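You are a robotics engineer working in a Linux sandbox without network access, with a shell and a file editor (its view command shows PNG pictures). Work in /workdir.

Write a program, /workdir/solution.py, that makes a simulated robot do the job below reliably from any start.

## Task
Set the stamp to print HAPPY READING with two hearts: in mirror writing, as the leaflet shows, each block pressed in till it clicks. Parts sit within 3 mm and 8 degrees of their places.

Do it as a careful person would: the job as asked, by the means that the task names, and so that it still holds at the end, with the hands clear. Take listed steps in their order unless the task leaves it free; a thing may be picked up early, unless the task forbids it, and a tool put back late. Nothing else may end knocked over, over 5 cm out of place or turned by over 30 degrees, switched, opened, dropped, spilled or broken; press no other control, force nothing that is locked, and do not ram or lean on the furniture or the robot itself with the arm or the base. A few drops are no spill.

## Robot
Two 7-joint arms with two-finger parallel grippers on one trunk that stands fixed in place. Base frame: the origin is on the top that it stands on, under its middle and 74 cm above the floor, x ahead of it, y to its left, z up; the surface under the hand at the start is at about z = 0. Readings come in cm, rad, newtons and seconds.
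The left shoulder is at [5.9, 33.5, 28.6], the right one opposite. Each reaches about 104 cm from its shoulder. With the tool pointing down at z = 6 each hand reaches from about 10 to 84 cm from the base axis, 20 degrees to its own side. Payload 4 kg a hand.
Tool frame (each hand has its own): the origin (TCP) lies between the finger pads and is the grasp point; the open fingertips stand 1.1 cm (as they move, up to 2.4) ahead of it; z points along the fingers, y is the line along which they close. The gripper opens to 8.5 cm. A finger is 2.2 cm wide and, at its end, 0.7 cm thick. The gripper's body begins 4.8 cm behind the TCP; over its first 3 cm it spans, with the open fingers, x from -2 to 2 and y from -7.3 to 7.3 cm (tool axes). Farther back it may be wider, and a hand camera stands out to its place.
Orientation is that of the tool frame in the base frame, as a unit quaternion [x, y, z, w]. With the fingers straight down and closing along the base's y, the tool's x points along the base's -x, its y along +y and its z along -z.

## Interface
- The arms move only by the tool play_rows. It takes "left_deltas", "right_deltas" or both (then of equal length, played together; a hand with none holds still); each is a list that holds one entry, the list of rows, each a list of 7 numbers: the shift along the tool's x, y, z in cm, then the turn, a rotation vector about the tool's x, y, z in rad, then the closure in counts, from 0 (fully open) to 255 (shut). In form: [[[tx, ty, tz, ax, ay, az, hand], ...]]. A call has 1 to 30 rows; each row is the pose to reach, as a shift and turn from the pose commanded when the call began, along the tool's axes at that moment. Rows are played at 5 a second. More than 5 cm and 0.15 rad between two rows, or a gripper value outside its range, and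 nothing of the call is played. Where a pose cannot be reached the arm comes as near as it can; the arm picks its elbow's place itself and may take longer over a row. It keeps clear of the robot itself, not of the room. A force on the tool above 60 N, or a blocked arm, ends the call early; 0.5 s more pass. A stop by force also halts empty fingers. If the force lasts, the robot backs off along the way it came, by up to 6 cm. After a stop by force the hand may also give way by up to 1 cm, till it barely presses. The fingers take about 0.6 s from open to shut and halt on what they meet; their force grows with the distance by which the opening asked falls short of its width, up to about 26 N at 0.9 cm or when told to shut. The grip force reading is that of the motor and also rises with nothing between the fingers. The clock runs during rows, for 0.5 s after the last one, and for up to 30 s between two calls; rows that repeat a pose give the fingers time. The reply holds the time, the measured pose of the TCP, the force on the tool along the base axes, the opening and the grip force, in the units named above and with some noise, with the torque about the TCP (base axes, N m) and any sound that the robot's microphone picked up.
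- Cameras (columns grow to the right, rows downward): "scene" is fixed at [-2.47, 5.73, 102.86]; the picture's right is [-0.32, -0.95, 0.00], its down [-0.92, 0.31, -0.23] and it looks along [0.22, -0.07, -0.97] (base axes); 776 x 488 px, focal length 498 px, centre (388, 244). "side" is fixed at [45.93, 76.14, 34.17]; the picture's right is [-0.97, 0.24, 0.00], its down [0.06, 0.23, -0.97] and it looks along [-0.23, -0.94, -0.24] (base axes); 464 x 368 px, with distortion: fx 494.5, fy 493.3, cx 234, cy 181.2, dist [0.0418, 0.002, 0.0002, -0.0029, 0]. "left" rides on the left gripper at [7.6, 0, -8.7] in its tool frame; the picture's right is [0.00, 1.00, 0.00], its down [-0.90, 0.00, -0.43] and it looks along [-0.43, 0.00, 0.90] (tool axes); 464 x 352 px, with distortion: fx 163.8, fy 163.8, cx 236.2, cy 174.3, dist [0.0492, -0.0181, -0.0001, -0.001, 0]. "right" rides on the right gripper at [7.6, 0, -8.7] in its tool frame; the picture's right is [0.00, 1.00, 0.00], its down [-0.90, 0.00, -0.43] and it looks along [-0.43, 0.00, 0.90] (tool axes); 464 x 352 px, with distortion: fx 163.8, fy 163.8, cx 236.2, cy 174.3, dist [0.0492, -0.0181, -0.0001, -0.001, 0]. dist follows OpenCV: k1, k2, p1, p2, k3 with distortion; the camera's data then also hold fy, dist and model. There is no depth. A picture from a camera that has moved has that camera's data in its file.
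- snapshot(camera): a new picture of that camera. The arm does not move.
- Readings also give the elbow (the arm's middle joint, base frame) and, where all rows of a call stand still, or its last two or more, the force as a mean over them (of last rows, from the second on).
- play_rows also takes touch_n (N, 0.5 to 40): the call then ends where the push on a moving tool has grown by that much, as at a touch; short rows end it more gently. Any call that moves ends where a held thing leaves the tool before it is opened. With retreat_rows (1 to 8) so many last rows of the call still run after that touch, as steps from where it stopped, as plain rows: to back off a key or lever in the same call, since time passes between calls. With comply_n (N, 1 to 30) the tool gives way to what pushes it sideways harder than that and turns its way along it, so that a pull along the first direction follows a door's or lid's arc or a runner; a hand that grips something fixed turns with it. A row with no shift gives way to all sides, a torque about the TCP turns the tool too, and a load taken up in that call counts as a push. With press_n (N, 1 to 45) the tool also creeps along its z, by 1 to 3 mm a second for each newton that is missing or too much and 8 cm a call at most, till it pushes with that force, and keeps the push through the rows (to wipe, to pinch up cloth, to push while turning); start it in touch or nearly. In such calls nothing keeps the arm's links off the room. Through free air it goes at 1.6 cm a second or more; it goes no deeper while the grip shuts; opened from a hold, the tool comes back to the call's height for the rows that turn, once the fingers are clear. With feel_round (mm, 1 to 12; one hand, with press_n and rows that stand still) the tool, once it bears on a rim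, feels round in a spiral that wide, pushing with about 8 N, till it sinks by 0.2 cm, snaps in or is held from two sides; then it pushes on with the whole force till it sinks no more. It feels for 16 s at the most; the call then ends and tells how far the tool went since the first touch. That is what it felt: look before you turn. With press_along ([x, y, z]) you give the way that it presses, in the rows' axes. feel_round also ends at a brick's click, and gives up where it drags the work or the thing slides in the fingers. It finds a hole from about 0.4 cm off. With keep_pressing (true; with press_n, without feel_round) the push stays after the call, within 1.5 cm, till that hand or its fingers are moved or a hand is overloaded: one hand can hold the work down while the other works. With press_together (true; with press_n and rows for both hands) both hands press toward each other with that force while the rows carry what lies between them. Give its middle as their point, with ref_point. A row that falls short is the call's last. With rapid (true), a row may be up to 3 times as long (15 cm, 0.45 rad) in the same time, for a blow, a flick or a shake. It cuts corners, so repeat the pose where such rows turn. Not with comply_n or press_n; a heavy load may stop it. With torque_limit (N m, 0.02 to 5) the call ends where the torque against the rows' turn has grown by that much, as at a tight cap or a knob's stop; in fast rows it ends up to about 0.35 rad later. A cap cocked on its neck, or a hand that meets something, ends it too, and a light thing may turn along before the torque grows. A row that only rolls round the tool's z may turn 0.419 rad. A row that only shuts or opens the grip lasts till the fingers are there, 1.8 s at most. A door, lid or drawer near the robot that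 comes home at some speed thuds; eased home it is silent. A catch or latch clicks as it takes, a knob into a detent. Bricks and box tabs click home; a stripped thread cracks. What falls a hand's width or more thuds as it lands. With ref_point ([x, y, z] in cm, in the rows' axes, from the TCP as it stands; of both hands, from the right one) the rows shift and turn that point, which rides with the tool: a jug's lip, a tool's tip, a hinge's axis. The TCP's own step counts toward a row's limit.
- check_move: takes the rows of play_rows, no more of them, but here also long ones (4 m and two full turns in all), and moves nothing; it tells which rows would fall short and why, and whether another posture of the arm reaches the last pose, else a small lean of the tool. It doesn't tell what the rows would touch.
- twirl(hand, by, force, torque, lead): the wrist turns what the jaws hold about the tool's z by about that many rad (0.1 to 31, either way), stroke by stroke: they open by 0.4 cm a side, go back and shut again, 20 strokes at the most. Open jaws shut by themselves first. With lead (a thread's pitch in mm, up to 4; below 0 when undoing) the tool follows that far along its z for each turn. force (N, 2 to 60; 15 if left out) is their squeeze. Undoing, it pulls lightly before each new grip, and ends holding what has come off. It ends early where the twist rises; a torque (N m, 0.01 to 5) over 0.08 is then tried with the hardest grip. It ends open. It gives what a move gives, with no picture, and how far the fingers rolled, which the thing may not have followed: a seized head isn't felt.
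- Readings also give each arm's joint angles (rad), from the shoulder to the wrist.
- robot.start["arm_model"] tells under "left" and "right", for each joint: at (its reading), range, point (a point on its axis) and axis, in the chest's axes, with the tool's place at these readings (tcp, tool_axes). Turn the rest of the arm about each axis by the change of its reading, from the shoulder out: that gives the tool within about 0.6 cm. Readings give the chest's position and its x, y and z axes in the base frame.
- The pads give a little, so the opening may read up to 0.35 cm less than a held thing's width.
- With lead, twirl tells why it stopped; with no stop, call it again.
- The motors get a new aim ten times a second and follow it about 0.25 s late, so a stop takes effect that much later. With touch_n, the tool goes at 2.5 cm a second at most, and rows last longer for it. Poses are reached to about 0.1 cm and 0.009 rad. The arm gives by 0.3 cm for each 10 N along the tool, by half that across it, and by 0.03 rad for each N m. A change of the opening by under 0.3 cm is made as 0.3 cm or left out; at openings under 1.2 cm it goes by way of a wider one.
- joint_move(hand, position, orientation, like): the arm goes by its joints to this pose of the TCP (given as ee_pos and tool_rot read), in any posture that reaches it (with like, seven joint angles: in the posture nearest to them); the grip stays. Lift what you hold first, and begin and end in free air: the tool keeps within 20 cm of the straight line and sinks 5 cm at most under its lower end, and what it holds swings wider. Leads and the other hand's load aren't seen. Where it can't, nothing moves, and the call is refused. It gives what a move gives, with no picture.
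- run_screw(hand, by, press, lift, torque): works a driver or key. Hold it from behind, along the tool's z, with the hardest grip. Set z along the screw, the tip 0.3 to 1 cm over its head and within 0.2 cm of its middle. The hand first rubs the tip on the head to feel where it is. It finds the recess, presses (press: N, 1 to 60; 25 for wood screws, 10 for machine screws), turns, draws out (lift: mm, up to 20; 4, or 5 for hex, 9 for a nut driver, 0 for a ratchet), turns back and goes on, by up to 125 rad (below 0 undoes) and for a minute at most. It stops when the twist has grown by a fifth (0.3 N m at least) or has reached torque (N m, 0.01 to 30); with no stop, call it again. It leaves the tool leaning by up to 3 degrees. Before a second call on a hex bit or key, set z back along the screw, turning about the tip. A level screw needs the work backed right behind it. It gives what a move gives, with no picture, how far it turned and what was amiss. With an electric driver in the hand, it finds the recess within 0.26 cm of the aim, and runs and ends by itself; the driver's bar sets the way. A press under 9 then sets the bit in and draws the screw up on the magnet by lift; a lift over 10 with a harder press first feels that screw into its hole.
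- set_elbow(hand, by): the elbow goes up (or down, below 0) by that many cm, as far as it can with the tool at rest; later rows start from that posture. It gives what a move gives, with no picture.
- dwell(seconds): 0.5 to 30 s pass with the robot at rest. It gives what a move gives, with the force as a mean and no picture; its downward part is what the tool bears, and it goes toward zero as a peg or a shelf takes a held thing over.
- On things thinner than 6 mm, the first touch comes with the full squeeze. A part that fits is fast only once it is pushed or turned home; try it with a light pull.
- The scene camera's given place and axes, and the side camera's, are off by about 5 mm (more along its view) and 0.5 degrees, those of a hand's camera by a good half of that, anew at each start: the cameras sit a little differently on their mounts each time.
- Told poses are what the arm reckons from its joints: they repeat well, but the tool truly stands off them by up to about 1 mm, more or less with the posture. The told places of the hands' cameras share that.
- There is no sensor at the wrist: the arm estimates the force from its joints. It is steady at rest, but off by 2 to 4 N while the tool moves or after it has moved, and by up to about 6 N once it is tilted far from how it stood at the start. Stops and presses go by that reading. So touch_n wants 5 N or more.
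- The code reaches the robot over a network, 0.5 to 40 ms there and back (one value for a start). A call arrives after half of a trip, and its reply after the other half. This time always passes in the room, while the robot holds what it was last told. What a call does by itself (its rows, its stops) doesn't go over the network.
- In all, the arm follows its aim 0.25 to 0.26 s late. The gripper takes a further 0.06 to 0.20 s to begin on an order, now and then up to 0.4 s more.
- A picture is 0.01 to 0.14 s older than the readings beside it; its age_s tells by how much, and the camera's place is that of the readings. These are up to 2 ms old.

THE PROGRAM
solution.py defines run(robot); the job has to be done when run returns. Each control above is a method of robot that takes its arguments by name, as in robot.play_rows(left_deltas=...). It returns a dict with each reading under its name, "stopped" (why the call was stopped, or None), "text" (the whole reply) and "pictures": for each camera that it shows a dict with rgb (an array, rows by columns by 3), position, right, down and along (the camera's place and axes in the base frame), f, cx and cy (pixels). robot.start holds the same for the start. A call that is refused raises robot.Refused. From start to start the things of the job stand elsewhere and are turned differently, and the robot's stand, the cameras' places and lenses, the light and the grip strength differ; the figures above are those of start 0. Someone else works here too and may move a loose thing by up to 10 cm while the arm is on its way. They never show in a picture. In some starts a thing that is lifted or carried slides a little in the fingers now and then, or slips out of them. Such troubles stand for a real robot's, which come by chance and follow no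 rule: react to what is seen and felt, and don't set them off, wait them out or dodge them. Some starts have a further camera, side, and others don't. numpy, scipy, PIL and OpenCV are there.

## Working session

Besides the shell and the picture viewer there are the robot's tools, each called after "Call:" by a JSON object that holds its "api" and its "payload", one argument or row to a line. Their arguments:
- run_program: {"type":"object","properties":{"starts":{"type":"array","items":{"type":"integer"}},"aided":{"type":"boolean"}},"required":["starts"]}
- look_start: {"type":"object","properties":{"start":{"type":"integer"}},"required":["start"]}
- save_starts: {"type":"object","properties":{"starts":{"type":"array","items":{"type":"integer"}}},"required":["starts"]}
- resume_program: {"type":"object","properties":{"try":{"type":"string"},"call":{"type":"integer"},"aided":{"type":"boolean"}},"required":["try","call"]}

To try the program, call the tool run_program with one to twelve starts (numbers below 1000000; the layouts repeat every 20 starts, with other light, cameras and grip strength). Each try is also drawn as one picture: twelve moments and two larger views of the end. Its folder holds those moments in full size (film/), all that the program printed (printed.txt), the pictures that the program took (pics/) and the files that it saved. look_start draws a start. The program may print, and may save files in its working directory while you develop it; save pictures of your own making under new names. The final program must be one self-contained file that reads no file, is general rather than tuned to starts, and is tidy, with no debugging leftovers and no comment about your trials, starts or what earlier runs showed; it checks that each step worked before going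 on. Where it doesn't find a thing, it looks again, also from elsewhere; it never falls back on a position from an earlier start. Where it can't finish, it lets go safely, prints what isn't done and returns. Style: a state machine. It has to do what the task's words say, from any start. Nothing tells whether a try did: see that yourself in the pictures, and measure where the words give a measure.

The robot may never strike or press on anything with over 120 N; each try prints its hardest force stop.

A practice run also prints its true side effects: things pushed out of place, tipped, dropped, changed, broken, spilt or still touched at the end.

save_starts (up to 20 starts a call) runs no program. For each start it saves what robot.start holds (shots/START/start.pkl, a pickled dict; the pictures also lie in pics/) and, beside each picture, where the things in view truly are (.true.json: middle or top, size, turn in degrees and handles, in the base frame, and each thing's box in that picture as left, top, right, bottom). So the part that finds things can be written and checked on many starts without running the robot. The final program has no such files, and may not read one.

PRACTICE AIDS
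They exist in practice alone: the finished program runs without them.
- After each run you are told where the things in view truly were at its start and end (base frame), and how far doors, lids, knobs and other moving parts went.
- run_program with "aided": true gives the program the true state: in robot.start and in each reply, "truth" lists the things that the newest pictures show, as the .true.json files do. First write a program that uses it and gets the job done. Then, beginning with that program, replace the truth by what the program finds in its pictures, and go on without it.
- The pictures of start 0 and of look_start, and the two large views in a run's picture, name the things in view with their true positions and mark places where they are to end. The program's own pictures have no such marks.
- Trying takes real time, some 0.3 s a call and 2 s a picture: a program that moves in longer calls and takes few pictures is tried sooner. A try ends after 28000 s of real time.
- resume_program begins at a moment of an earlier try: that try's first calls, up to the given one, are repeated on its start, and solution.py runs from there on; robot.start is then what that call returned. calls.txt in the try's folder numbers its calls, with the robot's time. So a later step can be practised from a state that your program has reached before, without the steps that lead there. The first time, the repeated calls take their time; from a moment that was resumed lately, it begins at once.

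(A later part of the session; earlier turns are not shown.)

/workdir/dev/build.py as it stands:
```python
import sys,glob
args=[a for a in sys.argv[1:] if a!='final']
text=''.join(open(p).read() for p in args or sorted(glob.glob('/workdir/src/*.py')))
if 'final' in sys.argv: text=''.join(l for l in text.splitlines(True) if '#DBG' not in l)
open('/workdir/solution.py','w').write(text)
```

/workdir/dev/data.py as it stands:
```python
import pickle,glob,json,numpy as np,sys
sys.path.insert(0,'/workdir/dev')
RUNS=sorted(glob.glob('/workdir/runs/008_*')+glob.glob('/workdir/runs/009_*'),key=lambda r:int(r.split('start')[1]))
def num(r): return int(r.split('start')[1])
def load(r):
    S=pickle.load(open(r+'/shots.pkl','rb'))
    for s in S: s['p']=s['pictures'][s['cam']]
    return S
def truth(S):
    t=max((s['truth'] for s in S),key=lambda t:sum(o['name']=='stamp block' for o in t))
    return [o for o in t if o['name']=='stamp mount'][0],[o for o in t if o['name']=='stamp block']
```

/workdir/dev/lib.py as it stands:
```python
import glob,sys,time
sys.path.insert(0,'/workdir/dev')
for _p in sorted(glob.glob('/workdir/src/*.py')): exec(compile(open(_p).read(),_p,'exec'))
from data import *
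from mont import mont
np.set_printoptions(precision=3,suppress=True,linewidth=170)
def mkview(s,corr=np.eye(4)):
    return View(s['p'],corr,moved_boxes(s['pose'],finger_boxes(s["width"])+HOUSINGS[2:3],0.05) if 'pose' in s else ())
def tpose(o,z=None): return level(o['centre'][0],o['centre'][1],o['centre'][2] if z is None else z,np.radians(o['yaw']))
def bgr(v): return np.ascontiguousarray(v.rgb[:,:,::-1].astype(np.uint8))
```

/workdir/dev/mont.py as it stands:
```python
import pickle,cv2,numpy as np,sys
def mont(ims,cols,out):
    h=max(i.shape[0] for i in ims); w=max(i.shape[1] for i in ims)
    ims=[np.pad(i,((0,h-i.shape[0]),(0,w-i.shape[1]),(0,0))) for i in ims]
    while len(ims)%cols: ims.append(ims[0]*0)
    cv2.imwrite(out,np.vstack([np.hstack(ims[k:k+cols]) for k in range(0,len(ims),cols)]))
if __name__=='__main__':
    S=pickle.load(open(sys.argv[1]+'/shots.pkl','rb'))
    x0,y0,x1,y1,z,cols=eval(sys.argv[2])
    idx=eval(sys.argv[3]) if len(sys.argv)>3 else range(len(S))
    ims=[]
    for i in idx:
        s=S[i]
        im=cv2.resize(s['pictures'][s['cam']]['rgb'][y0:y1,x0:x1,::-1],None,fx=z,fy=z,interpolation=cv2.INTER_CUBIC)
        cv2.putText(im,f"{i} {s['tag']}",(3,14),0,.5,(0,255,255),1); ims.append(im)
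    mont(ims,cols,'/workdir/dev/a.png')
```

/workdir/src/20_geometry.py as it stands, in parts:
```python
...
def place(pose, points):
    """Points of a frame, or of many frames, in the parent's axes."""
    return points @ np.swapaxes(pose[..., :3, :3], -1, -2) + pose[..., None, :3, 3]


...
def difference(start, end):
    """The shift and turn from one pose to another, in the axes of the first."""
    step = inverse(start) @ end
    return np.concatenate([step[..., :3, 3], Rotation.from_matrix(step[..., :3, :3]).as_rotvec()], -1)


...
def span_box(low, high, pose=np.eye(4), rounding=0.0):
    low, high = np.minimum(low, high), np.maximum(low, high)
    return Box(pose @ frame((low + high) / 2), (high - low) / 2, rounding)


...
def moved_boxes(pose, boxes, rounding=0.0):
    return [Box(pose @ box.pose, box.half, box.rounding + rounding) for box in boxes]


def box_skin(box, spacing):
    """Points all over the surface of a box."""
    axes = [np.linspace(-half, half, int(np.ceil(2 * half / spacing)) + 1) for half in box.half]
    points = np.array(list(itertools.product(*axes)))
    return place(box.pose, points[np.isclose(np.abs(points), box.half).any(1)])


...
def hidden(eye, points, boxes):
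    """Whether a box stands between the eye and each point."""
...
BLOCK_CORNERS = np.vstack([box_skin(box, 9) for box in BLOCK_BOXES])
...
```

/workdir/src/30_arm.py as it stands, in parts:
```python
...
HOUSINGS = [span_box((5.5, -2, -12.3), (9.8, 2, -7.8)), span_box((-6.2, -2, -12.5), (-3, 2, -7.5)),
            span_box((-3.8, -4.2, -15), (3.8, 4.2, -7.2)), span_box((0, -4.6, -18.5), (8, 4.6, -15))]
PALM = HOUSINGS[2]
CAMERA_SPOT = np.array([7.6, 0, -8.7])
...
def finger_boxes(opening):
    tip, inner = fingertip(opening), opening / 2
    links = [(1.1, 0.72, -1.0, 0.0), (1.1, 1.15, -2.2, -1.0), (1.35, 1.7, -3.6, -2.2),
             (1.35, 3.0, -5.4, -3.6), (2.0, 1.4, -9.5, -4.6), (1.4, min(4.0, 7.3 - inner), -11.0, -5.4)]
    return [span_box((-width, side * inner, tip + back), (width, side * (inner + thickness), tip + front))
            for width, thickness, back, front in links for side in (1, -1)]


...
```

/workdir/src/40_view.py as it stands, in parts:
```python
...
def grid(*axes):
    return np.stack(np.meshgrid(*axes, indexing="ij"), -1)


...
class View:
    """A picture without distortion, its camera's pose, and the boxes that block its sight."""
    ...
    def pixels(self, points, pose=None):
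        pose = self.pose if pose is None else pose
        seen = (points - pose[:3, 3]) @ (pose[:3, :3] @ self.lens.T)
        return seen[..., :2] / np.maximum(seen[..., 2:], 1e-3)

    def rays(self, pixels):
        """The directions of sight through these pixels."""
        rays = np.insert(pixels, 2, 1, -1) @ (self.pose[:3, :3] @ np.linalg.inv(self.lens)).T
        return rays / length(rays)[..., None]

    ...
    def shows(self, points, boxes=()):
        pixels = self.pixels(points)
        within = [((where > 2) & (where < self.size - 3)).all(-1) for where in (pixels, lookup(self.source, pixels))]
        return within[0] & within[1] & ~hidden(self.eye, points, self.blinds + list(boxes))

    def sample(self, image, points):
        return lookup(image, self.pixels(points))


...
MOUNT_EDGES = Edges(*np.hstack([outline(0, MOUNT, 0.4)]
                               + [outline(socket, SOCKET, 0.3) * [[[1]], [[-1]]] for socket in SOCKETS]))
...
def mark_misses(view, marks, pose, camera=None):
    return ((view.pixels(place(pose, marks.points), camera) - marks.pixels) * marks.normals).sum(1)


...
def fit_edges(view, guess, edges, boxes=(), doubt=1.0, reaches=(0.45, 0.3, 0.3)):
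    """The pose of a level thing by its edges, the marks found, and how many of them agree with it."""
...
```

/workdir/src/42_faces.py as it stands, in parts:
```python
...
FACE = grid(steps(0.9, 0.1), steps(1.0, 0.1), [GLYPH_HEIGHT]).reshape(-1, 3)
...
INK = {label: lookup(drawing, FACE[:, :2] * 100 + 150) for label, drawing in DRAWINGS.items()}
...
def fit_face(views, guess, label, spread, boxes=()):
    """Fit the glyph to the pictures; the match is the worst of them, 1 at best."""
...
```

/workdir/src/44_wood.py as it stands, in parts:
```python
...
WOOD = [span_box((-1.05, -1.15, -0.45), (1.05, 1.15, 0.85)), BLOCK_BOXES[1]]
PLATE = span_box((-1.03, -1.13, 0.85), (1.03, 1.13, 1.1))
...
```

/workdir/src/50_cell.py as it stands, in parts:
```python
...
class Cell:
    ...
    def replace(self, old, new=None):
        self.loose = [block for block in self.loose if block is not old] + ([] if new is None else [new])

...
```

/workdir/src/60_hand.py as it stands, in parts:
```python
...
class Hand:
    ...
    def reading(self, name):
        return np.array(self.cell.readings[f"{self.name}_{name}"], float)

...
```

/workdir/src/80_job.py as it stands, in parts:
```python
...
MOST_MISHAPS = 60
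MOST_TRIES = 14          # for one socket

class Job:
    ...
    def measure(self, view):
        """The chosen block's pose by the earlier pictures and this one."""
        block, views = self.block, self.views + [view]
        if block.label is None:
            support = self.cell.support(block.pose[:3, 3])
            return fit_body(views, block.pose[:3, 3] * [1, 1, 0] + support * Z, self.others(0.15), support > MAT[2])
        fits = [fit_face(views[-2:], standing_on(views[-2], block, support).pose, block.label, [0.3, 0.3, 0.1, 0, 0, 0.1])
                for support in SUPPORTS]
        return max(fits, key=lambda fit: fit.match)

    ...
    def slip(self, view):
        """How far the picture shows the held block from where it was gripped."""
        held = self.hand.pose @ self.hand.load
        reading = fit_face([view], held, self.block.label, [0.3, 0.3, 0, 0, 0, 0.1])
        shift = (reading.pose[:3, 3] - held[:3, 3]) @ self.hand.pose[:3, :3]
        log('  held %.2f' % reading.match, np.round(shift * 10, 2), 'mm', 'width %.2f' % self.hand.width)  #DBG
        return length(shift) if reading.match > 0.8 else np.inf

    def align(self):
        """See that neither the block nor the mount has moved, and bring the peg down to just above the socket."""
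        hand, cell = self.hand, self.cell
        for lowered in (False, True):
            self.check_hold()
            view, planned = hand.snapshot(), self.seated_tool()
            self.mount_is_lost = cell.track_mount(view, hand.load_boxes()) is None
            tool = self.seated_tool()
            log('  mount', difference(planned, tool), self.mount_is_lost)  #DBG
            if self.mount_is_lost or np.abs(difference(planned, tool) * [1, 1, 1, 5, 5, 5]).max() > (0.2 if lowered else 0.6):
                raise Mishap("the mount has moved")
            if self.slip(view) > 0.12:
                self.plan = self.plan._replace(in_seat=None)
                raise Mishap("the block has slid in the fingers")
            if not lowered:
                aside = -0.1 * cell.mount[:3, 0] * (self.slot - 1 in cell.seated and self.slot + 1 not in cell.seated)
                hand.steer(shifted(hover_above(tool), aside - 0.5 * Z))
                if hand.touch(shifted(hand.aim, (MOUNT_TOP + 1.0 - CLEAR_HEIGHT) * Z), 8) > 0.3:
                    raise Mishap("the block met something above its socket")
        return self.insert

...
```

View /workdir/dev/a.png

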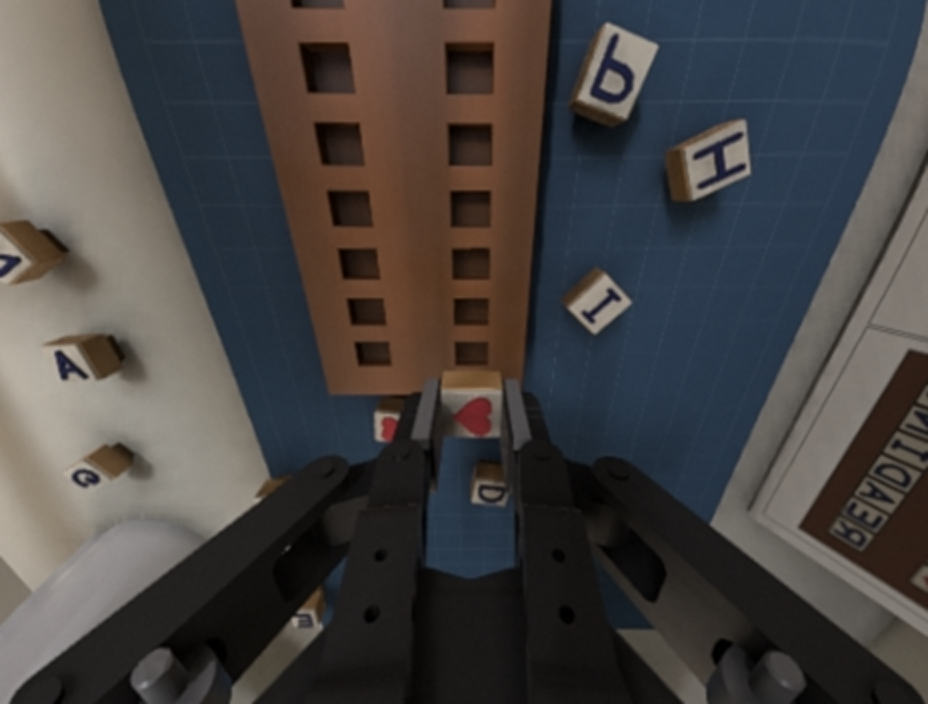

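```bash
cd /workdir && cat >> dev/lib.py <<'E'
def shot(run,n):
    s=pickle.load(open(f'/workdir/runs/{run}/s{n:03d}.pkl','rb'))
    s['p']['rgb']=cv2.imread(f'/workdir/runs/{run}/s{n:03d}.png')[:,:,::-1].copy()
    s['v']=View(s['p'],s['corr'],moved_boxes(s['pose'],finger_boxes(s["width"])+[PALM],0.05))
    return s
def zoom(v,pt,half=30,z=10,pts=(),col=(0,255,0)):
    c=v.pixels(np.array(pt)[None])[0].round().astype(int); im=bgr(v)
    im=np.pad(im,((half,half),(half,half),(0,0)))[c[1]:c[1]+2*half,c[0]:c[0]+2*half]
    im=cv2.resize(im,None,fx=z,fy=z,interpolation=cv2.INTER_CUBIC)
    for P in pts:
        for p in v.pixels(P): cv2.circle(im,tuple(((p-c+half+.5)*z-.5).round().astype(int)),1,col,-1)
    return im
E
cat > /tmp/t7.py <<'E'
exec(open('/workdir/dev/lib.py').read())
ims=[]
for n in (13,17):
    s=shot('010_start11',n); v=s['v']; held=s['pose']@s['load']
    print(s['load'])
    r=fit_face([v],held,'*',[.3,.3,0,0,0,.1])
    print(r.match, v.shows(place(held,FACE)).mean())
    ims.append(zoom(v,held[:3,3],25,12,[place(r.pose,FACE[INK['*']>.5]), place(r.pose,BLOCK_CORNERS)]))
    g=v.sample(v.green,place(r.pose,FACE)).reshape(19,21)
    print(g.astype(int))
mont(ims,2,'dev/a.png')
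E
python3 /tmp/t7.py
```

```text
[[-1.     0.     0.     0.036]
 [ 0.     1.     0.    -0.   ]
 [ 0.     0.    -1.     2.339]
 [ 0.     0.     0.     1.   ]]
0.73445755 1.0
[[102 101 104 107 105 108 109 111 114 122 117 115 101  88  92  96 106 113 114 116 111]
 [ 96  97 100 103 103 107 108 108 111 110  90  69  50  43  45  56  83 105 110 112 108]
 [ 87  92  93  96  99 101 103 102  94  76  53  41  37  37  37  37  52  89 106 110 106]
 [ 71  81  86  89  92  94  95  87  63  46  38  36  38  38  37  36  38  70 102 109 104]
 [ 57  67  78  84  87  90  83  63  41  37  37  36  37  37  35  35  35  59  98 106 102]
 [ 50  57  70  81  84  82  62  44  37  37  37  36  36  36  35  35  35  58  95 104  99]
 [ 46  50  60  77  78  59  39  37  36  37  38  38  36  35  35  35  35  57  91  99  93]
 [ 42  45  51  63  56  36  33  35  35  36  37  37  36  35  35  36  41  62  89  95  90]
 [ 39  40  40  39  33  31  33  34  35  35  35  36  36  36  35  39  54  75  90  94  89]
 [ 36  38  36  33  32  33  34  34  35  35  35  35  36  36  35  40  65  83  91  93  87]
 [ 35  35  37  38  35  35  35  34  35  36  36  35  35  35  34  36  56  79  88  90  84]
 [ 34  36  38  42  45  43  38  35  37  36  36  36  36  36  35  35  41  67  85  89  82]
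 [ 34  36  40  47  55  57  46  39  38  36  37  38  37  36  35  35  38  61  84  88  81]
 [ 35  39  43  51  62  68  62  48  40  37  37  38  36  36  35  34  38  59  84  89  82]
 [ 37  40  44  54  66  75  76  66  49  39  38  38  36  36  35  35  38  61  86  92  83]
 [ 39  42  46  56  69  78  84  85  69  48  39  37  37  37  38  38  45  72  93  96  88]
 [ 40  44  49  59  71  79  85  93  89  68  51  41  38  37  39  44  61  87  98 102  94]
 [ 44  47  51  60  71  79  85  95 100  95  80  57  47  43  48  63  85  99 103 105  96]
 [ 50  51  53  59  66  71  76  84  90  98  94  72  59  51  59  76  90  92  91  92  85]]
[[-1.     0.     0.     0.017]
 [ 0.     1.     0.     0.   ]
 [ 0.     0.    -1.     2.334]
 [ 0.     0.     0.     1.   ]]
0.73533326 1.0
[[ 88  90  92  98 104 107 110 111 115 117 116 108  96  87  88 101 109 108 112 114 109]
 [ 84  88  90  96 101 105 107 109 112 106  91  68  56  50  53  66  88 104 110 113 106]
 [ 77  85  88  92  97 101 104 106 102  79  54  40  37  36  36  40  58  91 107 110 103]
 [ 65  75  81  86  91  94  97  95  76  52  40  37  37  36  35  35  41  76 101 106 101]
 [ 52  60  70  79  84  88  88  73  51  40  38  38  37  36  35  35  36  66  98 105  98]
 [ 45  52  63  75  82  84  73  51  39  38  38  38  37  36  36  35  34  59  94 102  94]
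 [ 40  45  52  70  76  67  47  39  37  36  37  37  35  36  36  35  37  62  91  98  90]
 [ 37  42  46  58  56  37  34  37  36  36  36  36  35  35  35  36  43  73  90  94  84]
 [ 36  39  39  40  34  29  33  36  35  35  36  35  35  36  36  38  55  83  89  89  80]
 [ 35  37  37  33  30  31  33  35  35  35  36  35  34  35  35  39  62  85  87  87  79]
 [ 34  38  39  39  37  34  33  34  34  36  36  35  34  34  35  35  51  79  85  85  77]
 [ 34  38  40  46  48  42  37  34  34  35  36  36  35  35  36  35  41  69  85  86  78]
 [ 37  40  42  50  56  54  47  37  35  35  36  37  36  36  36  36  38  62  84  87  78]
 [ 40  43  46  55  61  63  61  48  38  36  36  37  36  36  35  35  38  61  84  88  79]
 [ 42  45  49  57  64  67  71  66  50  39  36  36  36  36  37  35  39  64  85  89  80]
 [ 43  47  51  58  66  70  76  83  73  51  39  37  36  36  36  36  46  73  88  91  82]
 [ 45  49  54  62  69  74  80  92  97  80  58  43  40  38  39  46  64  85  92  94  86]
 [ 48  52  57  64  70  75  82  94 106 107  92  65  53  47  52  68  86  93  94  95  85]
 [ 54  55  57  61  65  67  72  80  89  94  95  79  65  56  61  75  83  80  80  80  72]]
```

View /workdir/dev/a.png

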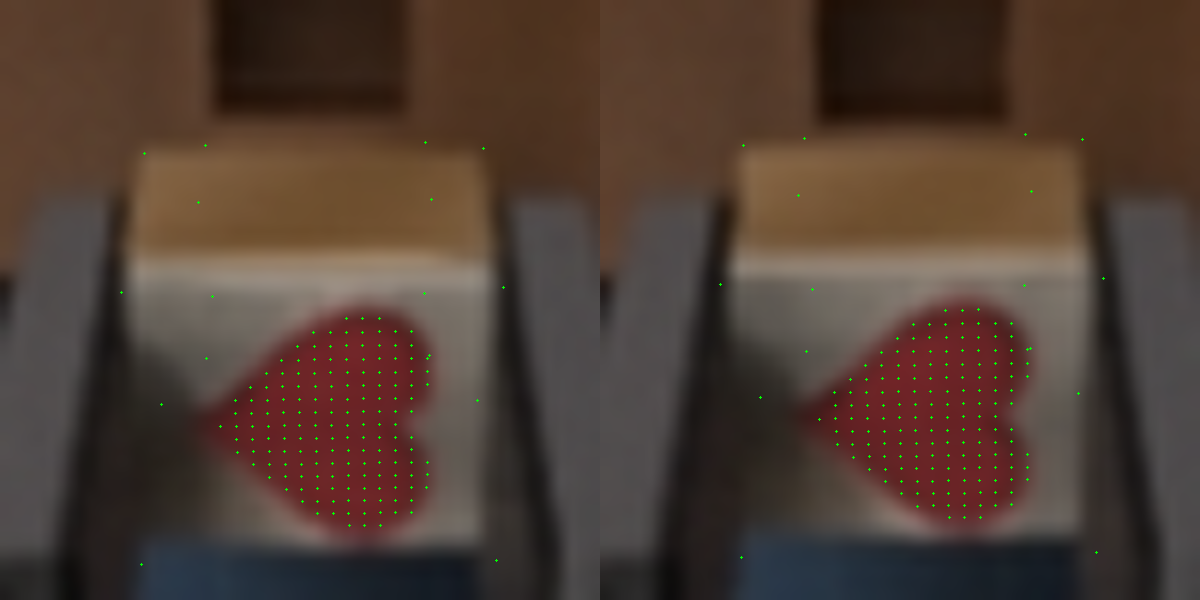

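```bash
cd /workdir && cat > /tmp/t7.py <<'E'
exec(open('/workdir/dev/lib.py').read())
ims=[]
for n in (15,16):
    s=shot('010_start11',n); v=s['v']
    pose,marks,ag=fit_edges(v,s['mount'],MOUNT_EDGES)
    print(difference(s['mount'],pose),marks.sought,len(marks.points),ag)
    im=cv2.resize(bgr(v),None,fx=2,fy=2,interpolation=cv2.INTER_CUBIC)
    m=mark_misses(v,marks,pose)
    for p,e in zip(marks.pixels,m): cv2.circle(im,tuple((p*2+.5).astype(int)),1,(0,255,0) if abs(e)<.7 else (0,0,255),-1)
    ims.append(im)
mont(ims,2,'dev/a.png')
E
python3 /tmp/t7.py
```

```text
[-0.02  -0.134  0.035  0.     0.001  0.   ] 241 157 140
[-0.013  0.117  0.008 -0.    -0.    -0.042] 103 24 19
```

View /workdir/dev/a.png

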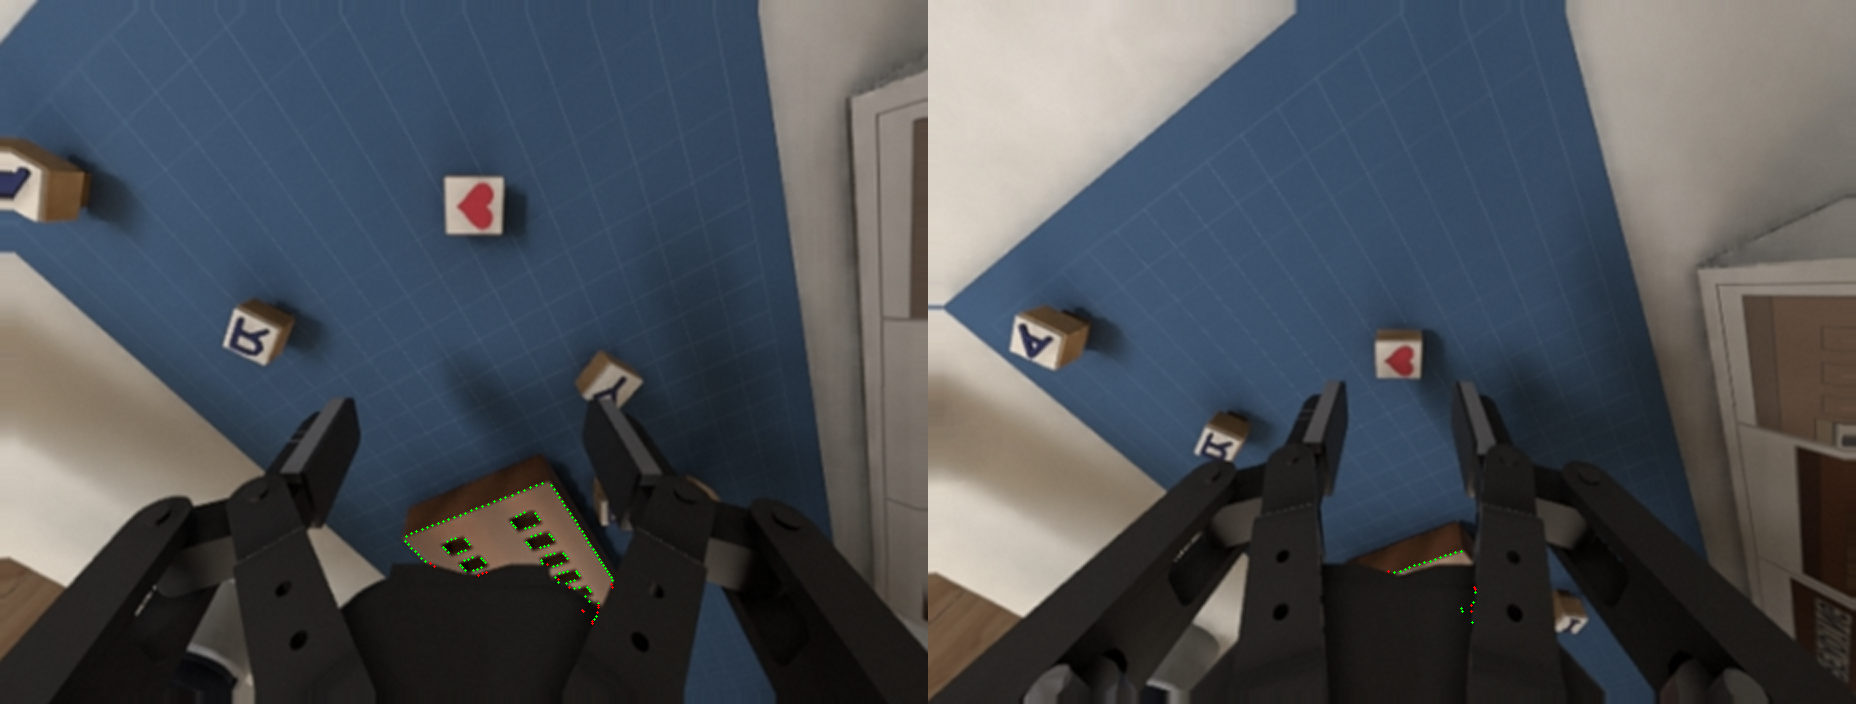

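```bash
cd /workdir && cat > /tmp/t7.py <<'E'
exec(open('/workdir/dev/lib.py').read())
ims=[]
for n in (15,16,13):
    s=shot('010_start11',n); v=s['v']
    bl=moved_boxes(s['pose'],finger_boxes(s["width"])+[span_box((-2,-3.2,-15),(2,3.2,-5.2)),HOUSINGS[2]],0.05)
    px=grid(np.arange(464.),np.arange(352.)).swapaxes(0,1)
    h=hidden(v.eye,v.eye+30*v.rays(px),bl).astype(np.uint8)
    im=(255*(bgr(v)/255.)**.6).astype(np.uint8)
    im[cv2.morphologyEx(h,cv2.MORPH_GRADIENT,np.ones((2,2)))>0]=(0,255,0)
    ims.append(cv2.resize(im[150:],None,fx=2,fy=2,interpolation=cv2.INTER_CUBIC))
mont(ims,1,'dev/a.png')
E
python3 /tmp/t7.py
```

```text
(no output)
```

View /workdir/dev/a.png

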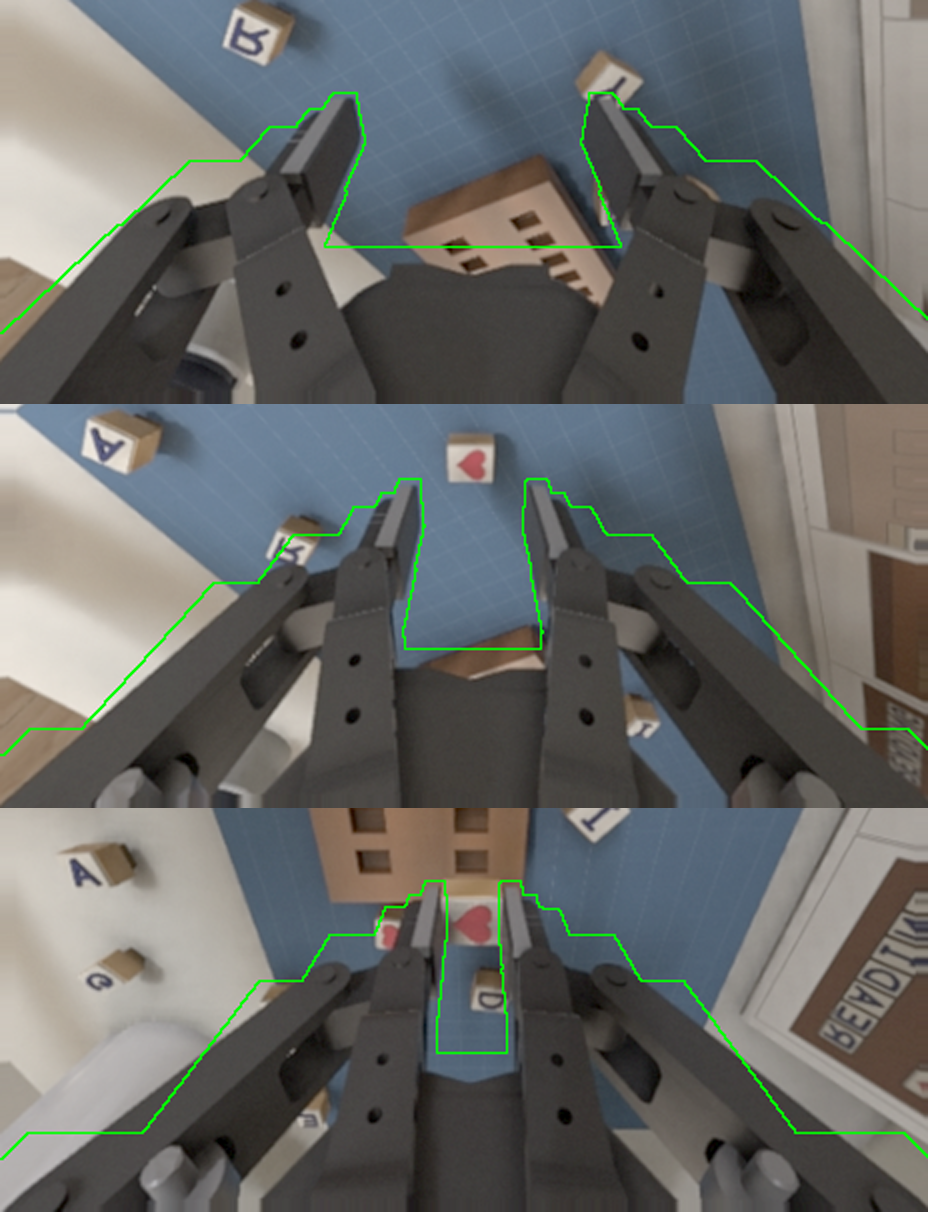

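```bash
cd /workdir && python3 - <<'E'
import re
def sub(p,a,b,n=1):
    t=open(p).read(); assert t.count(a)>=1,(p,a); open(p,'w').write(t.replace(a,b) if n==0 else t.replace(a,b,n))
sub('src/30_arm.py','PALM = HOUSINGS[2]','PALM = span_box((-2, -4.2, -15), (2, 4.2, -5.5))')
sub('src/80_job.py','[0.3, 0.3, 0.1, 0, 0, 0.1])\n                for support','[0.3, 0.3, 0, 0, 0, 0.1])\n                for support')
sub('src/80_job.py','if reading.match > 0.8 else np.inf','if reading.match > 0.5 else np.inf')
sub('src/80_job.py','self.slip(view) > 0.12','self.slip(view) > 0.15')
sub('src/80_job.py','MOST_TRIES = 14 ','MOST_MISHAPS = 10  #DBG\nMOST_TRIES = 14 ')
E
cat > dev/sub.py <<'E'
def sub(p,a,b,n=1):
    p='/workdir/src/'+[f for f in __import__('os').listdir('/workdir/src') if f.startswith(p)][0]
    t=open(p).read(); assert t.count(a)>=1,(p,a); assert n==0 or t.count(a)==1,('many',p,a); open(p,'w').write(t.replace(a,b))
E
python3 dev/build.py
```

```text
(no output)
```

Call:
{"api": "run_program", "payload": {
  "starts": [11],
  "aided": true
}}

```text
start 11: the program ran to its end; ended at 690 s after 448 calls; force stops 0; side effects: none; picture: runs/011_start11/film.png
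truly, at the start (base frame, cm): stamp mount middle [29.5, -5.5, 2.1], turned -90.0 degrees; stamp block middle [27.5, -17.2, 2.1], turned 83.0 degrees; stamp block middle [41.8, -3.9, 2.1], turned 115.0 degrees; stamp block middle [23.1, 28.1, 2.1], turned 117.0 degrees; stamp block middle [37.3, -1.1, 2.1], turned 162.0 degrees; stamp block middle [19.1, -23.7, 2.1], turned -89.0 degrees; stamp block middle [40.0, 7.7, 2.1], turned 121.0 degrees; stamp block middle [20.5, -5.7, 2.1], turned -168.0 degrees; stamp block middle [26.2, 18.8, 2.1], turned 119.0 degrees; stamp block middle [18.2, -36.6, 2.1], turned -1.0 degrees; stamp block middle [10.4, -13.3, 1.3], turned 3.0 degrees; stamp block middle [33.2, -22.5, 2.1], turned 81.0 degrees; stamp block middle [38.2, -9.8, 2.1], turned -43.0 degrees; stamp block middle [10.0, -7.6, 1.3], turned 119.0 degrees; stamp block middle [7.3, -21.5, 1.3], turned 120.0 degrees; greeting stamp leaflet middle [63.0, -6.7, 13.3], turned -90.0 degrees
truly, at the end (base frame, cm): stamp mount middle [29.7, -5.6, 2.1], turned -90.0 degrees; stamp block middle [32.2, 1.2, 3.9], turned -90.0 degrees; stamp block middle [32.1, -10.1, 3.9], turned 90.0 degrees; stamp block middle [27.1, -7.8, 3.9], turned -91.0 degrees; stamp block middle [32.2, -5.6, 3.9], turned -90.0 degrees; stamp block middle [32.2, -3.3, 3.9], turned -90.0 degrees; stamp block middle [32.2, -1.1, 3.9], turned -90.0 degrees; stamp block middle [32.1, -12.3, 3.9], turned -90.0 degrees; stamp block middle [27.1, -12.3, 3.9], turned -90.0 degrees; stamp block middle [27.1, -10.0, 3.9], turned -90.0 degrees; stamp block middle [32.1, -7.8, 3.9], turned -90.0 degrees; stamp block middle [27.2, -5.5, 3.9], turned -90.0 degrees; stamp block middle [27.2, -3.3, 3.9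], turned 90.0 degrees; stamp block middle [27.2, -1.0, 3.9], turned 91.0 degrees; stamp block middle [27.2, 1.2, 3.9], turned -90.0 degrees
align: the block has slid in the fingers
align: the block has slid in the fingers
approach: the block does not lie as it did
The stamp is set.
```

```bash
cd /workdir; grep -v -E "shot|choose|decide|carry|grasp r|grasp l|approach|inspect" runs/011_start11/log.txt | sed -n 14,175p
```

```text
  55.3 search right 0
  59.6   search [34.  21.   1.8] 14 PHNPAGEI**DARY
  66.2   block * 0.97 [20.42 -5.75  2.05]
  66.2   plan right cost 2.1 set angle 0 open 4.2
  70.0   near 0.95 [-0.06 -0.03  0.  ] [ 0.    0.   -0.03] z 2.05
  74.5   width 2.27 off [-0.01  0.06  0.04  0.    0.    0.  ]
  78.6 align right 0
  78.6   mount [ 0.02 -0.   -0.01 -0.    0.   -0.  ] False
  78.6   held 0.73 [-0.12  0.15  0.  ] mm width 2.27
  80.7   mount [ 0.01  0.02  0.    0.   -0.    0.  ] False
  80.7   held 0.72 [ 0.07  0.29 -0.  ] mm width 2.27
  80.7 insert right 0
  81.4   steer [-0.02 -0.   -1.09  0.    0.    0.  ]
  82.1   steer [-0.    0.03 -0.95  0.    0.   -0.  ]
  83.2   enter [ 0.03  0.04 -0.41  0.   -0.   -0.  ] lag -0.00 push -0.8
  84.2   press z 6.29 push 1.7 0
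  85.1   press z 6.27 push 8.6 0
  86.0   press z 6.26 push 16.2 0
  86.9   press z 6.17 push 21.4 1
  89.7 confirm right 0
  89.7   seat 0 0.98 [-0.01  0.01 -0.  ]
  94.7   block H 0.97 [41.83 -3.92  2.05]
  94.7   plan right cost 2.0 set angle 0 open 4.2
 100.3   near 0.95 [-0.02 -0.02  0.  ] [ 0.  0. -0.] z 2.05
 104.9   width 2.27 off [ 0.06  0.02  0.06  0.   -0.    0.  ]
 107.8 align right 1
 107.8   mount [-0.04  0.05 -0.01 -0.    0.    0.  ] False
 107.8   held 0.66 [ 0.35  0.27 -0.  ] mm width 2.27
 109.9   mount [ 0.02 -0.01  0.   -0.    0.   -0.  ] False
 109.9   held 0.66 [ 0.33  0.1  -0.  ] mm width 2.27
 109.9 insert right 1
 110.6   steer [-0.03 -0.02 -1.11 -0.01 -0.    0.  ]
 111.4   steer [ 0.02  0.02 -0.99  0.01  0.01  0.  ]
 112.5   enter [-0.06  0.06 -0.6   0.    0.01  0.  ] lag 0.21 push 5.5
 114.5   feel clock: 114.5
left_ee_pos: [33.02, 38.99, 47.58]
left_tool_rot: [0.985, 0.175, 0.0, -0.001]
left_ft_force: [1.0, 1.2, -0.1]
left_mean force: [1.08, 1.28, -0.16]
left_ft_torque: [-0.1, 0.14, 0.05]
left_width: 8.53
left_finger_force: 0.0
left_joint angles: [0.557, -0.108, 0.668, 1.396, 0.072, 1.829, -0
 115.4   press z 6.26 push 6.9 0
 116.3   press z 6.24 push 14.3 0
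 117.3   press z 6.22 push 21.5 0
 120.0 confirm right 1
 120.0   seat 1 0.95 [-0.01  0.   -0.01]
 131.1   block A 0.98 [ 10.46 -13.38   1.25]
 131.1   plan left cost 2.6 set angle 0 open 4.2
 134.6   near 0.91 [ 0.01 -0.    0.  ] [ 0.  0. -0.] z 1.25
 139.3   width 2.27 off [-0.14 -0.08  0.04 -0.    0.   -0.01]
 153.7 align left 2
 153.7   mount [ 0.    0.07  0.02  0.    0.   -0.  ] False
 153.7   held 0.71 [ 0.56  1.39 -0.  ] mm width 2.27
 155.8   mount [-0.03  0.02 -0.04 -0.    0.   -0.  ] False
 155.8   held 0.69 [ 0.47  1.33 -0.  ] mm width 2.27
 155.8 insert left 2
 156.6   steer [ 0.03 -0.07 -1.13  0.   -0.    0.  ]
 157.3   steer [-0.05 -0.01 -0.98 -0.01  0.01 -0.01]
 158.4   enter [-0.04 -0.08 -0.64 -0.01  0.01 -0.01] lag 0.23 push 4.2
 160.6   feel clock: 160.6
left_ee_pos: [32.03, -7.71, 6.3]
left_tool_rot: [0.703, 0.711, 0.001, -0.001]
left_ft_force: [-0.1, 0.2, 0.3]
left_mean force: [-1.96, 0.31, 5.27]
left_ft_torque: [0.22, 0.21, 0.24]
left_width: 2.27
left_finger_force: 34.6
left_joint angles: [1.026, 0.705, 0.042, 1.702, -0.04, 0.737, -2
 161.5   press z 6.29 push 5.0 0
 162.4   press z 6.28 push 11.1 0
 163.3   press z 6.27 push 16.9 0
 164.2   press z 6.25 push 22.4 0
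 167.0 confirm left 2
 167.0   seat 2 0.96 [0.01 0.01 0.01]
 170.4   block P 0.97 [37.34 -1.16  2.05]
 170.4   plan left cost 2.7 set angle 0 open 4.2
 176.1   near 0.96 [-0.02 -0.01  0.  ] [ 0.    0.   -0.01] z 2.05
 180.8   width 2.27 off [-0.02  0.12  0.03  0.    0.    0.  ]
 185.5 align left 3
 185.5   mount [ 0.02 -0.04  0.03  0.    0.   -0.  ] False
 185.5   held 0.75 [-1.19  0.98  0.01] mm width 2.27
 185.5 MISHAP the block has slid in the fingers
 185.5 recover left 3
 185.5 put_down left 3
 191.6   put [38.   18.5   2.05] short 0.03 push 2.9
 195.4   block P 0.97 [38.12 18.39  2.05]
 195.4   plan left cost 1.9 set angle 0 open 4.2
 199.2   near 0.97 [ 0.   -0.01  0.  ] [ 0.    0.   -0.01] z 2.05
 203.8   width 2.27 off [ 0.01  0.03  0.03 -0.   -0.    0.  ]
 206.8 align left 3
 206.8   mount [0.01 0.01 0.01 0.   0.   0.  ] False
 206.8   held 0.74 [0.13 1.11 0.  ] mm width 2.27
 208.9   mount [ 0.01  0.   -0.03  0.   -0.    0.  ] False
 208.9   held 0.74 [0.13 1.26 0.  ] mm width 2.27
 208.9 insert left 3
 209.8   steer [-0.05  0.05 -1.13  0.    0.   -0.  ]
 210.5   steer [-0.01 -0.12 -0.93  0.    0.   -0.  ]
 211.7   enter [-0.02 -0.04 -0.44  0.   -0.   -0.  ] lag 0.08 push 2.0
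 212.6   press z 6.30 push 0.0 0
 213.5   press z 6.29 push 5.8 0
 214.4   press z 6.27 push 11.9 0
 215.3   press z 6.18 push 15.2 1
 218.1 confirm left 3
 218.1   seat 3 0.97 [0.01 0.   0.01]
 224.7   block P 0.96 [ 19.18 -23.75   2.05]
 224.7   plan left cost 2.1 set angle 0 open 4.2
 228.0   near 0.96 [ 0.   -0.02  0.  ] [ 0.    0.   -0.01] z 2.05
 232.4   width 2.27 off [-0.01 -0.08 -0.1   0.    0.    0.  ]
 235.7 align left 4
 235.7   mount [ 0.07 -0.04 -0.03 -0.    0.    0.  ] False
 235.7   held 0.76 [-0.84 -0.6  -0.  ] mm width 2.27
 237.8   mount [-0.02  0.01 -0.01  0.   -0.    0.  ] False
 237.8   held 0.77 [-0.9  -0.88 -0.01] mm width 2.27
 237.8 insert left 4
 238.6   steer [ 0.02 -0.01 -1.11 -0.01 -0.01  0.  ]
 239.3   steer [-0.03  0.03 -0.92  0.    0.    0.  ]
 240.4   enter [-0.    0.05 -0.37  0.    0.    0.  ] lag 0.01 push -0.1
 241.3   press z 6.43 push 0.2 0
 242.2   press z 6.42 push 6.2 0
 243.1   press z 6.40 push 12.4 0
 244.0   press z 6.39 push 18.9 0
 246.8 confirm left 4
 246.8   seat 4 0.92 [-0.09  0.03  0.01]
 246.8 press_home left 4
 251.7   press z 7.61 push 2.6 0
 252.6   press z 7.59 push 10.1 0
 253.5   press z 7.58 push 14.0 0
 254.4   press z 7.50 push 18.8 1
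 256.5 confirm left 4
 256.5   seat 4 0.96 [-0.01  0.    0.01]
 261.4   block Y 0.98 [40.09  7.66  2.05]
 261.4   plan left cost 2.5 set angle 0 open 4.2
 265.1   near 0.98 [ 0.   -0.01  0.  ] [ 0.  0. -0.] z 2.05
 269.7   width 2.27 off [ 0.    0.01 -0.    0.    0.   -0.  ]
 275.6 align left 5
 275.6   mount [-0.01 -0.03  0.03  0.    0.    0.  ] False
 275.6   held 0.74 [-0.99  1.19  0.01] mm width 2.27
 275.6 MISHAP the block has slid in the fingers
 275.6 recover left 5
 275.6 put_down left 5
 280.8   put [38.   12.5   2.05] short 0.04 push 1.3
 284.6   block Y 0.98 [38.09 12.42  2.05]
 284.6   plan left cost 1.8 set angle 0 open 4.2
 288.4   near 0.97 [ 0.01 -0.    0.  ] [ 0.  0. -0.] z 2.05
 293.0   width 2.27 off [-0.06 -0.02 -0.03  0.   -0.01 -0.  ]
 295.9 align left 5
 295.9   mount [ 0.06  0.04 -0.04  0.    0.    0.  ] False
 295.9   held 0.74 [0.06 1.38 0.  ] mm width 2.27
 298.0   mount [ 0.    0.01  0.01 -0.    0.    0.  ] False
 298.0   held 0.73 [ 0.26  1.15 -0.01] mm width 2.27
 298.0 insert left 5
 298.8   steer [ 0.03  0.11 -1.15  0.    0.   -0.  ]
 299.5   steer [ 0.01 -0.05 -0.89 -0.01 -0.   -0.  ]
 300.6   enter [-0.03 -0.08 -0.31 -0.01 -0.   -0.  ] lag 0.00 push 1.5
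 301.5   press z 6.34 push 1.6 0
 302.4   press z 6.33 push 8.6 0
 303.4   press z 6.32 push 13.1 0
 304.3   press z 6.31 push 19.3 1
 307.0 confirm left 5
 307.0   seat 5 0.98 [-0.    0.01  0.  ]
```

View /workdir/runs/011_start11/film.png

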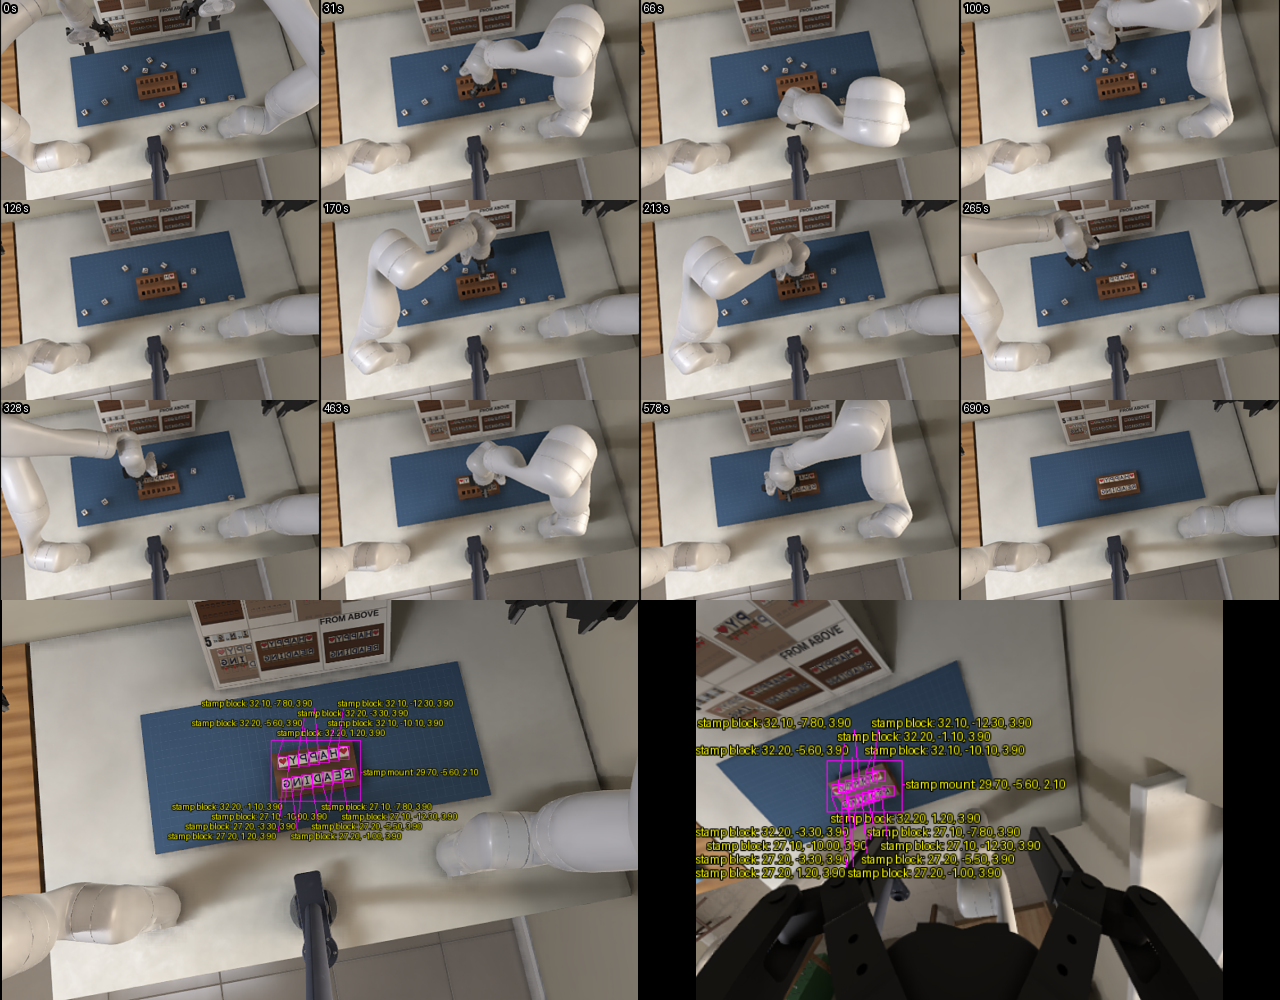

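```bash
cd /workdir && grep -E "held|MISHAP|enter|feel c|near|width" runs/011_start11/log.txt | sed -n 48,140p | cut -c1-110; grep -n -i "heard" -r runs/011_start11/calls.txt | head -5; head -5 runs/011_start11/calls.txt
```

```text
 362.2   near 0.92 [0.05 0.02 0.  ] [ 0.    0.   -0.02] z 2.05
 366.7   width 2.27 off [-0.19  0.1  -0.18  0.   -0.   -0.  ]
 372.7   held 0.69 [-0.65  0.31 -0.  ] mm width 2.27
 374.8   held 0.73 [-0.89  0.25  0.  ] mm width 2.27
 377.4   enter [ 0.01  0.04 -0.36 -0.    0.   -0.  ] lag -0.06 push 0.4
 402.0   near 0.91 [-0.    0.01  0.  ] [0. 0. 0.] z 2.05
 406.1   width 2.27 off [-0.07 -0.01 -0.03  0.   -0.    0.01]
 424.5   near 0.93 [-0.02  0.02  0.  ] [0. 0. 0.] z 2.05
 429.6   width 2.27 off [-0.03  0.06  0.02 -0.   -0.   -0.  ]
 432.7   held 0.79 [-0.25 -0.11 -0.  ] mm width 2.27
 434.8   held 0.78 [-0.47 -0.28  0.  ] mm width 2.27
 437.4   enter [-0.01 -0.04 -0.66 -0.01 -0.01  0.  ] lag 0.23 push 7.8
 439.2   feel clock: 439.2
left_width: 8.53
 451.4   near 0.96 [-0.01  0.01  0.  ] [0. 0. 0.] z 2.05
 456.0   width 2.27 off [-0.04 -0.06 -0.04  0.   -0.   -0.  ]
 464.0   held 0.73 [-0.11 -0.08 -0.  ] mm width 2.27
 466.1   held 0.74 [ 0.46  0.03 -0.  ] mm width 2.27
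 468.7   enter [-0.06  0.04 -0.43  0.   -0.    0.  ] lag 0.06 push 1.5
 481.2   near 0.96 [-0.01 -0.01  0.  ] [ 0.    0.   -0.01] z 2.05
 485.9   width 2.27 off [-0.04 -0.02  0.01 -0.    0.    0.  ]
 493.1   held 0.76 [-0.3   0.21 -0.  ] mm width 2.27
 495.2   held 0.76 [-0.05  0.28  0.  ] mm width 2.27
 497.8   enter [ 0.07  0.04 -0.29 -0.   -0.   -0.  ] lag -0.04 push -0.4
 513.9   near 0.98 [-0.01  0.02  0.  ] [0.   0.   0.01] z 2.05
 518.6   width 2.33 off [ 0.03  0.01 -0.04 -0.   -0.    0.  ]
 524.1   held 0.77 [-0.32  0.16  0.  ] mm width 2.33
 526.2   held 0.79 [-0.55  0.03  0.  ] mm width 2.33
 528.8   enter [-0.01 -0.   -0.6  -0.   -0.    0.  ] lag 0.29 push 7.3
 530.8   feel clock: 530.8
left_width: 8.53
 556.3   near 0.96 [-0.02  0.01 -0.  ] [0. 0. 0.] z 1.25
 560.8   width 2.27 off [-0.   -0.03  0.02  0.   -0.    0.  ]
 563.7   held 0.67 [ 0.02  0.33 -0.  ] mm width 2.27
 565.8   held 0.68 [-0.08  0.39  0.  ] mm width 2.27
 568.4   enter [ 0.02 -0.01 -0.63 -0.    0.   -0.  ] lag 0.26 push 7.0
 577.6   feel clock: 577.6
left_width: 8.53
 599.1   near 0.67 [0.01 0.01 0.  ] [ 0.    0.   -0.01] z 1.25
 599.1 MISHAP the block does not lie as it did
 637.4   near 0.91 [-0.    0.01 -0.  ] [ 0.    0.   -0.03] z 1.25
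 641.6   width 2.33 off [-0.09  0.05  0.03 -0.    0.   -0.  ]
 657.8   near 0.93 [0.   0.02 0.  ] [0. 0. 0.] z 2.05
 662.4   width 2.33 off [ 0.09  0.05  0.08 -0.   -0.    0.  ]
 665.9   held 0.79 [ 0.32 -0.59  0.  ] mm width 2.33
 668.0   held 0.79 [ 0.58 -0.54  0.  ] mm width 2.33
 670.6   enter [-0.01  0.01 -0.72  0.    0.   -0.  ] lag 0.33 push 11.4
 673.9   feel clock: 673.9
left_width: 2.33
1 5.5 s play_rows
2 7.9 s play_rows
3 7.9 s snapshot
4 11.3 s play_rows
5 11.3 s snapshot
```

```bash
cd /workdir && cat > /tmp/t7.py <<'E'
exec(open('/workdir/dev/lib.py').read())
import re
run='011_start11'
ims=[];prev=-5
for n in range(len(glob.glob(f'runs/{run}/s*.pkl'))):
    s=pickle.load(open(f'runs/{run}/s{n:03d}.pkl','rb'))
    if s['load'] is None or n==prev+1: continue
    prev=n
    s=shot(run,n); v=s['v']; held=s['pose']@s['load']
    im=zoom(v,held[:3,3],22,6,[place(held,box_skin(WOOD[0],9)),place(held,box_skin(PLATE,9))])
    im=(255*(im/255.)**.7).astype(np.uint8)
    cv2.putText(im,str(n),(3,14),0,.5,(0,255,255),1); ims.append(im)
print(s['truth'][:2])
mont(ims,6,'dev/a.png')
E
python3 /tmp/t7.py
```

```text
[{'name': 'stamp mount', 'centre': [29.7, -5.6, 2.1], 'size': [18.4, 10.4, 2.6], 'yaw': -90.0, 'tilt': 0, 'foot_top_z': [0.8, 3.4]}, {'name': 'stamp block', 'centre': [32.2, 1.2, 3.9], 'size': [2.1, 2.3, 2.5], 'yaw': -90.0, 'tilt': 0, 'foot_top_z': [2.6, 5.1]}]
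```

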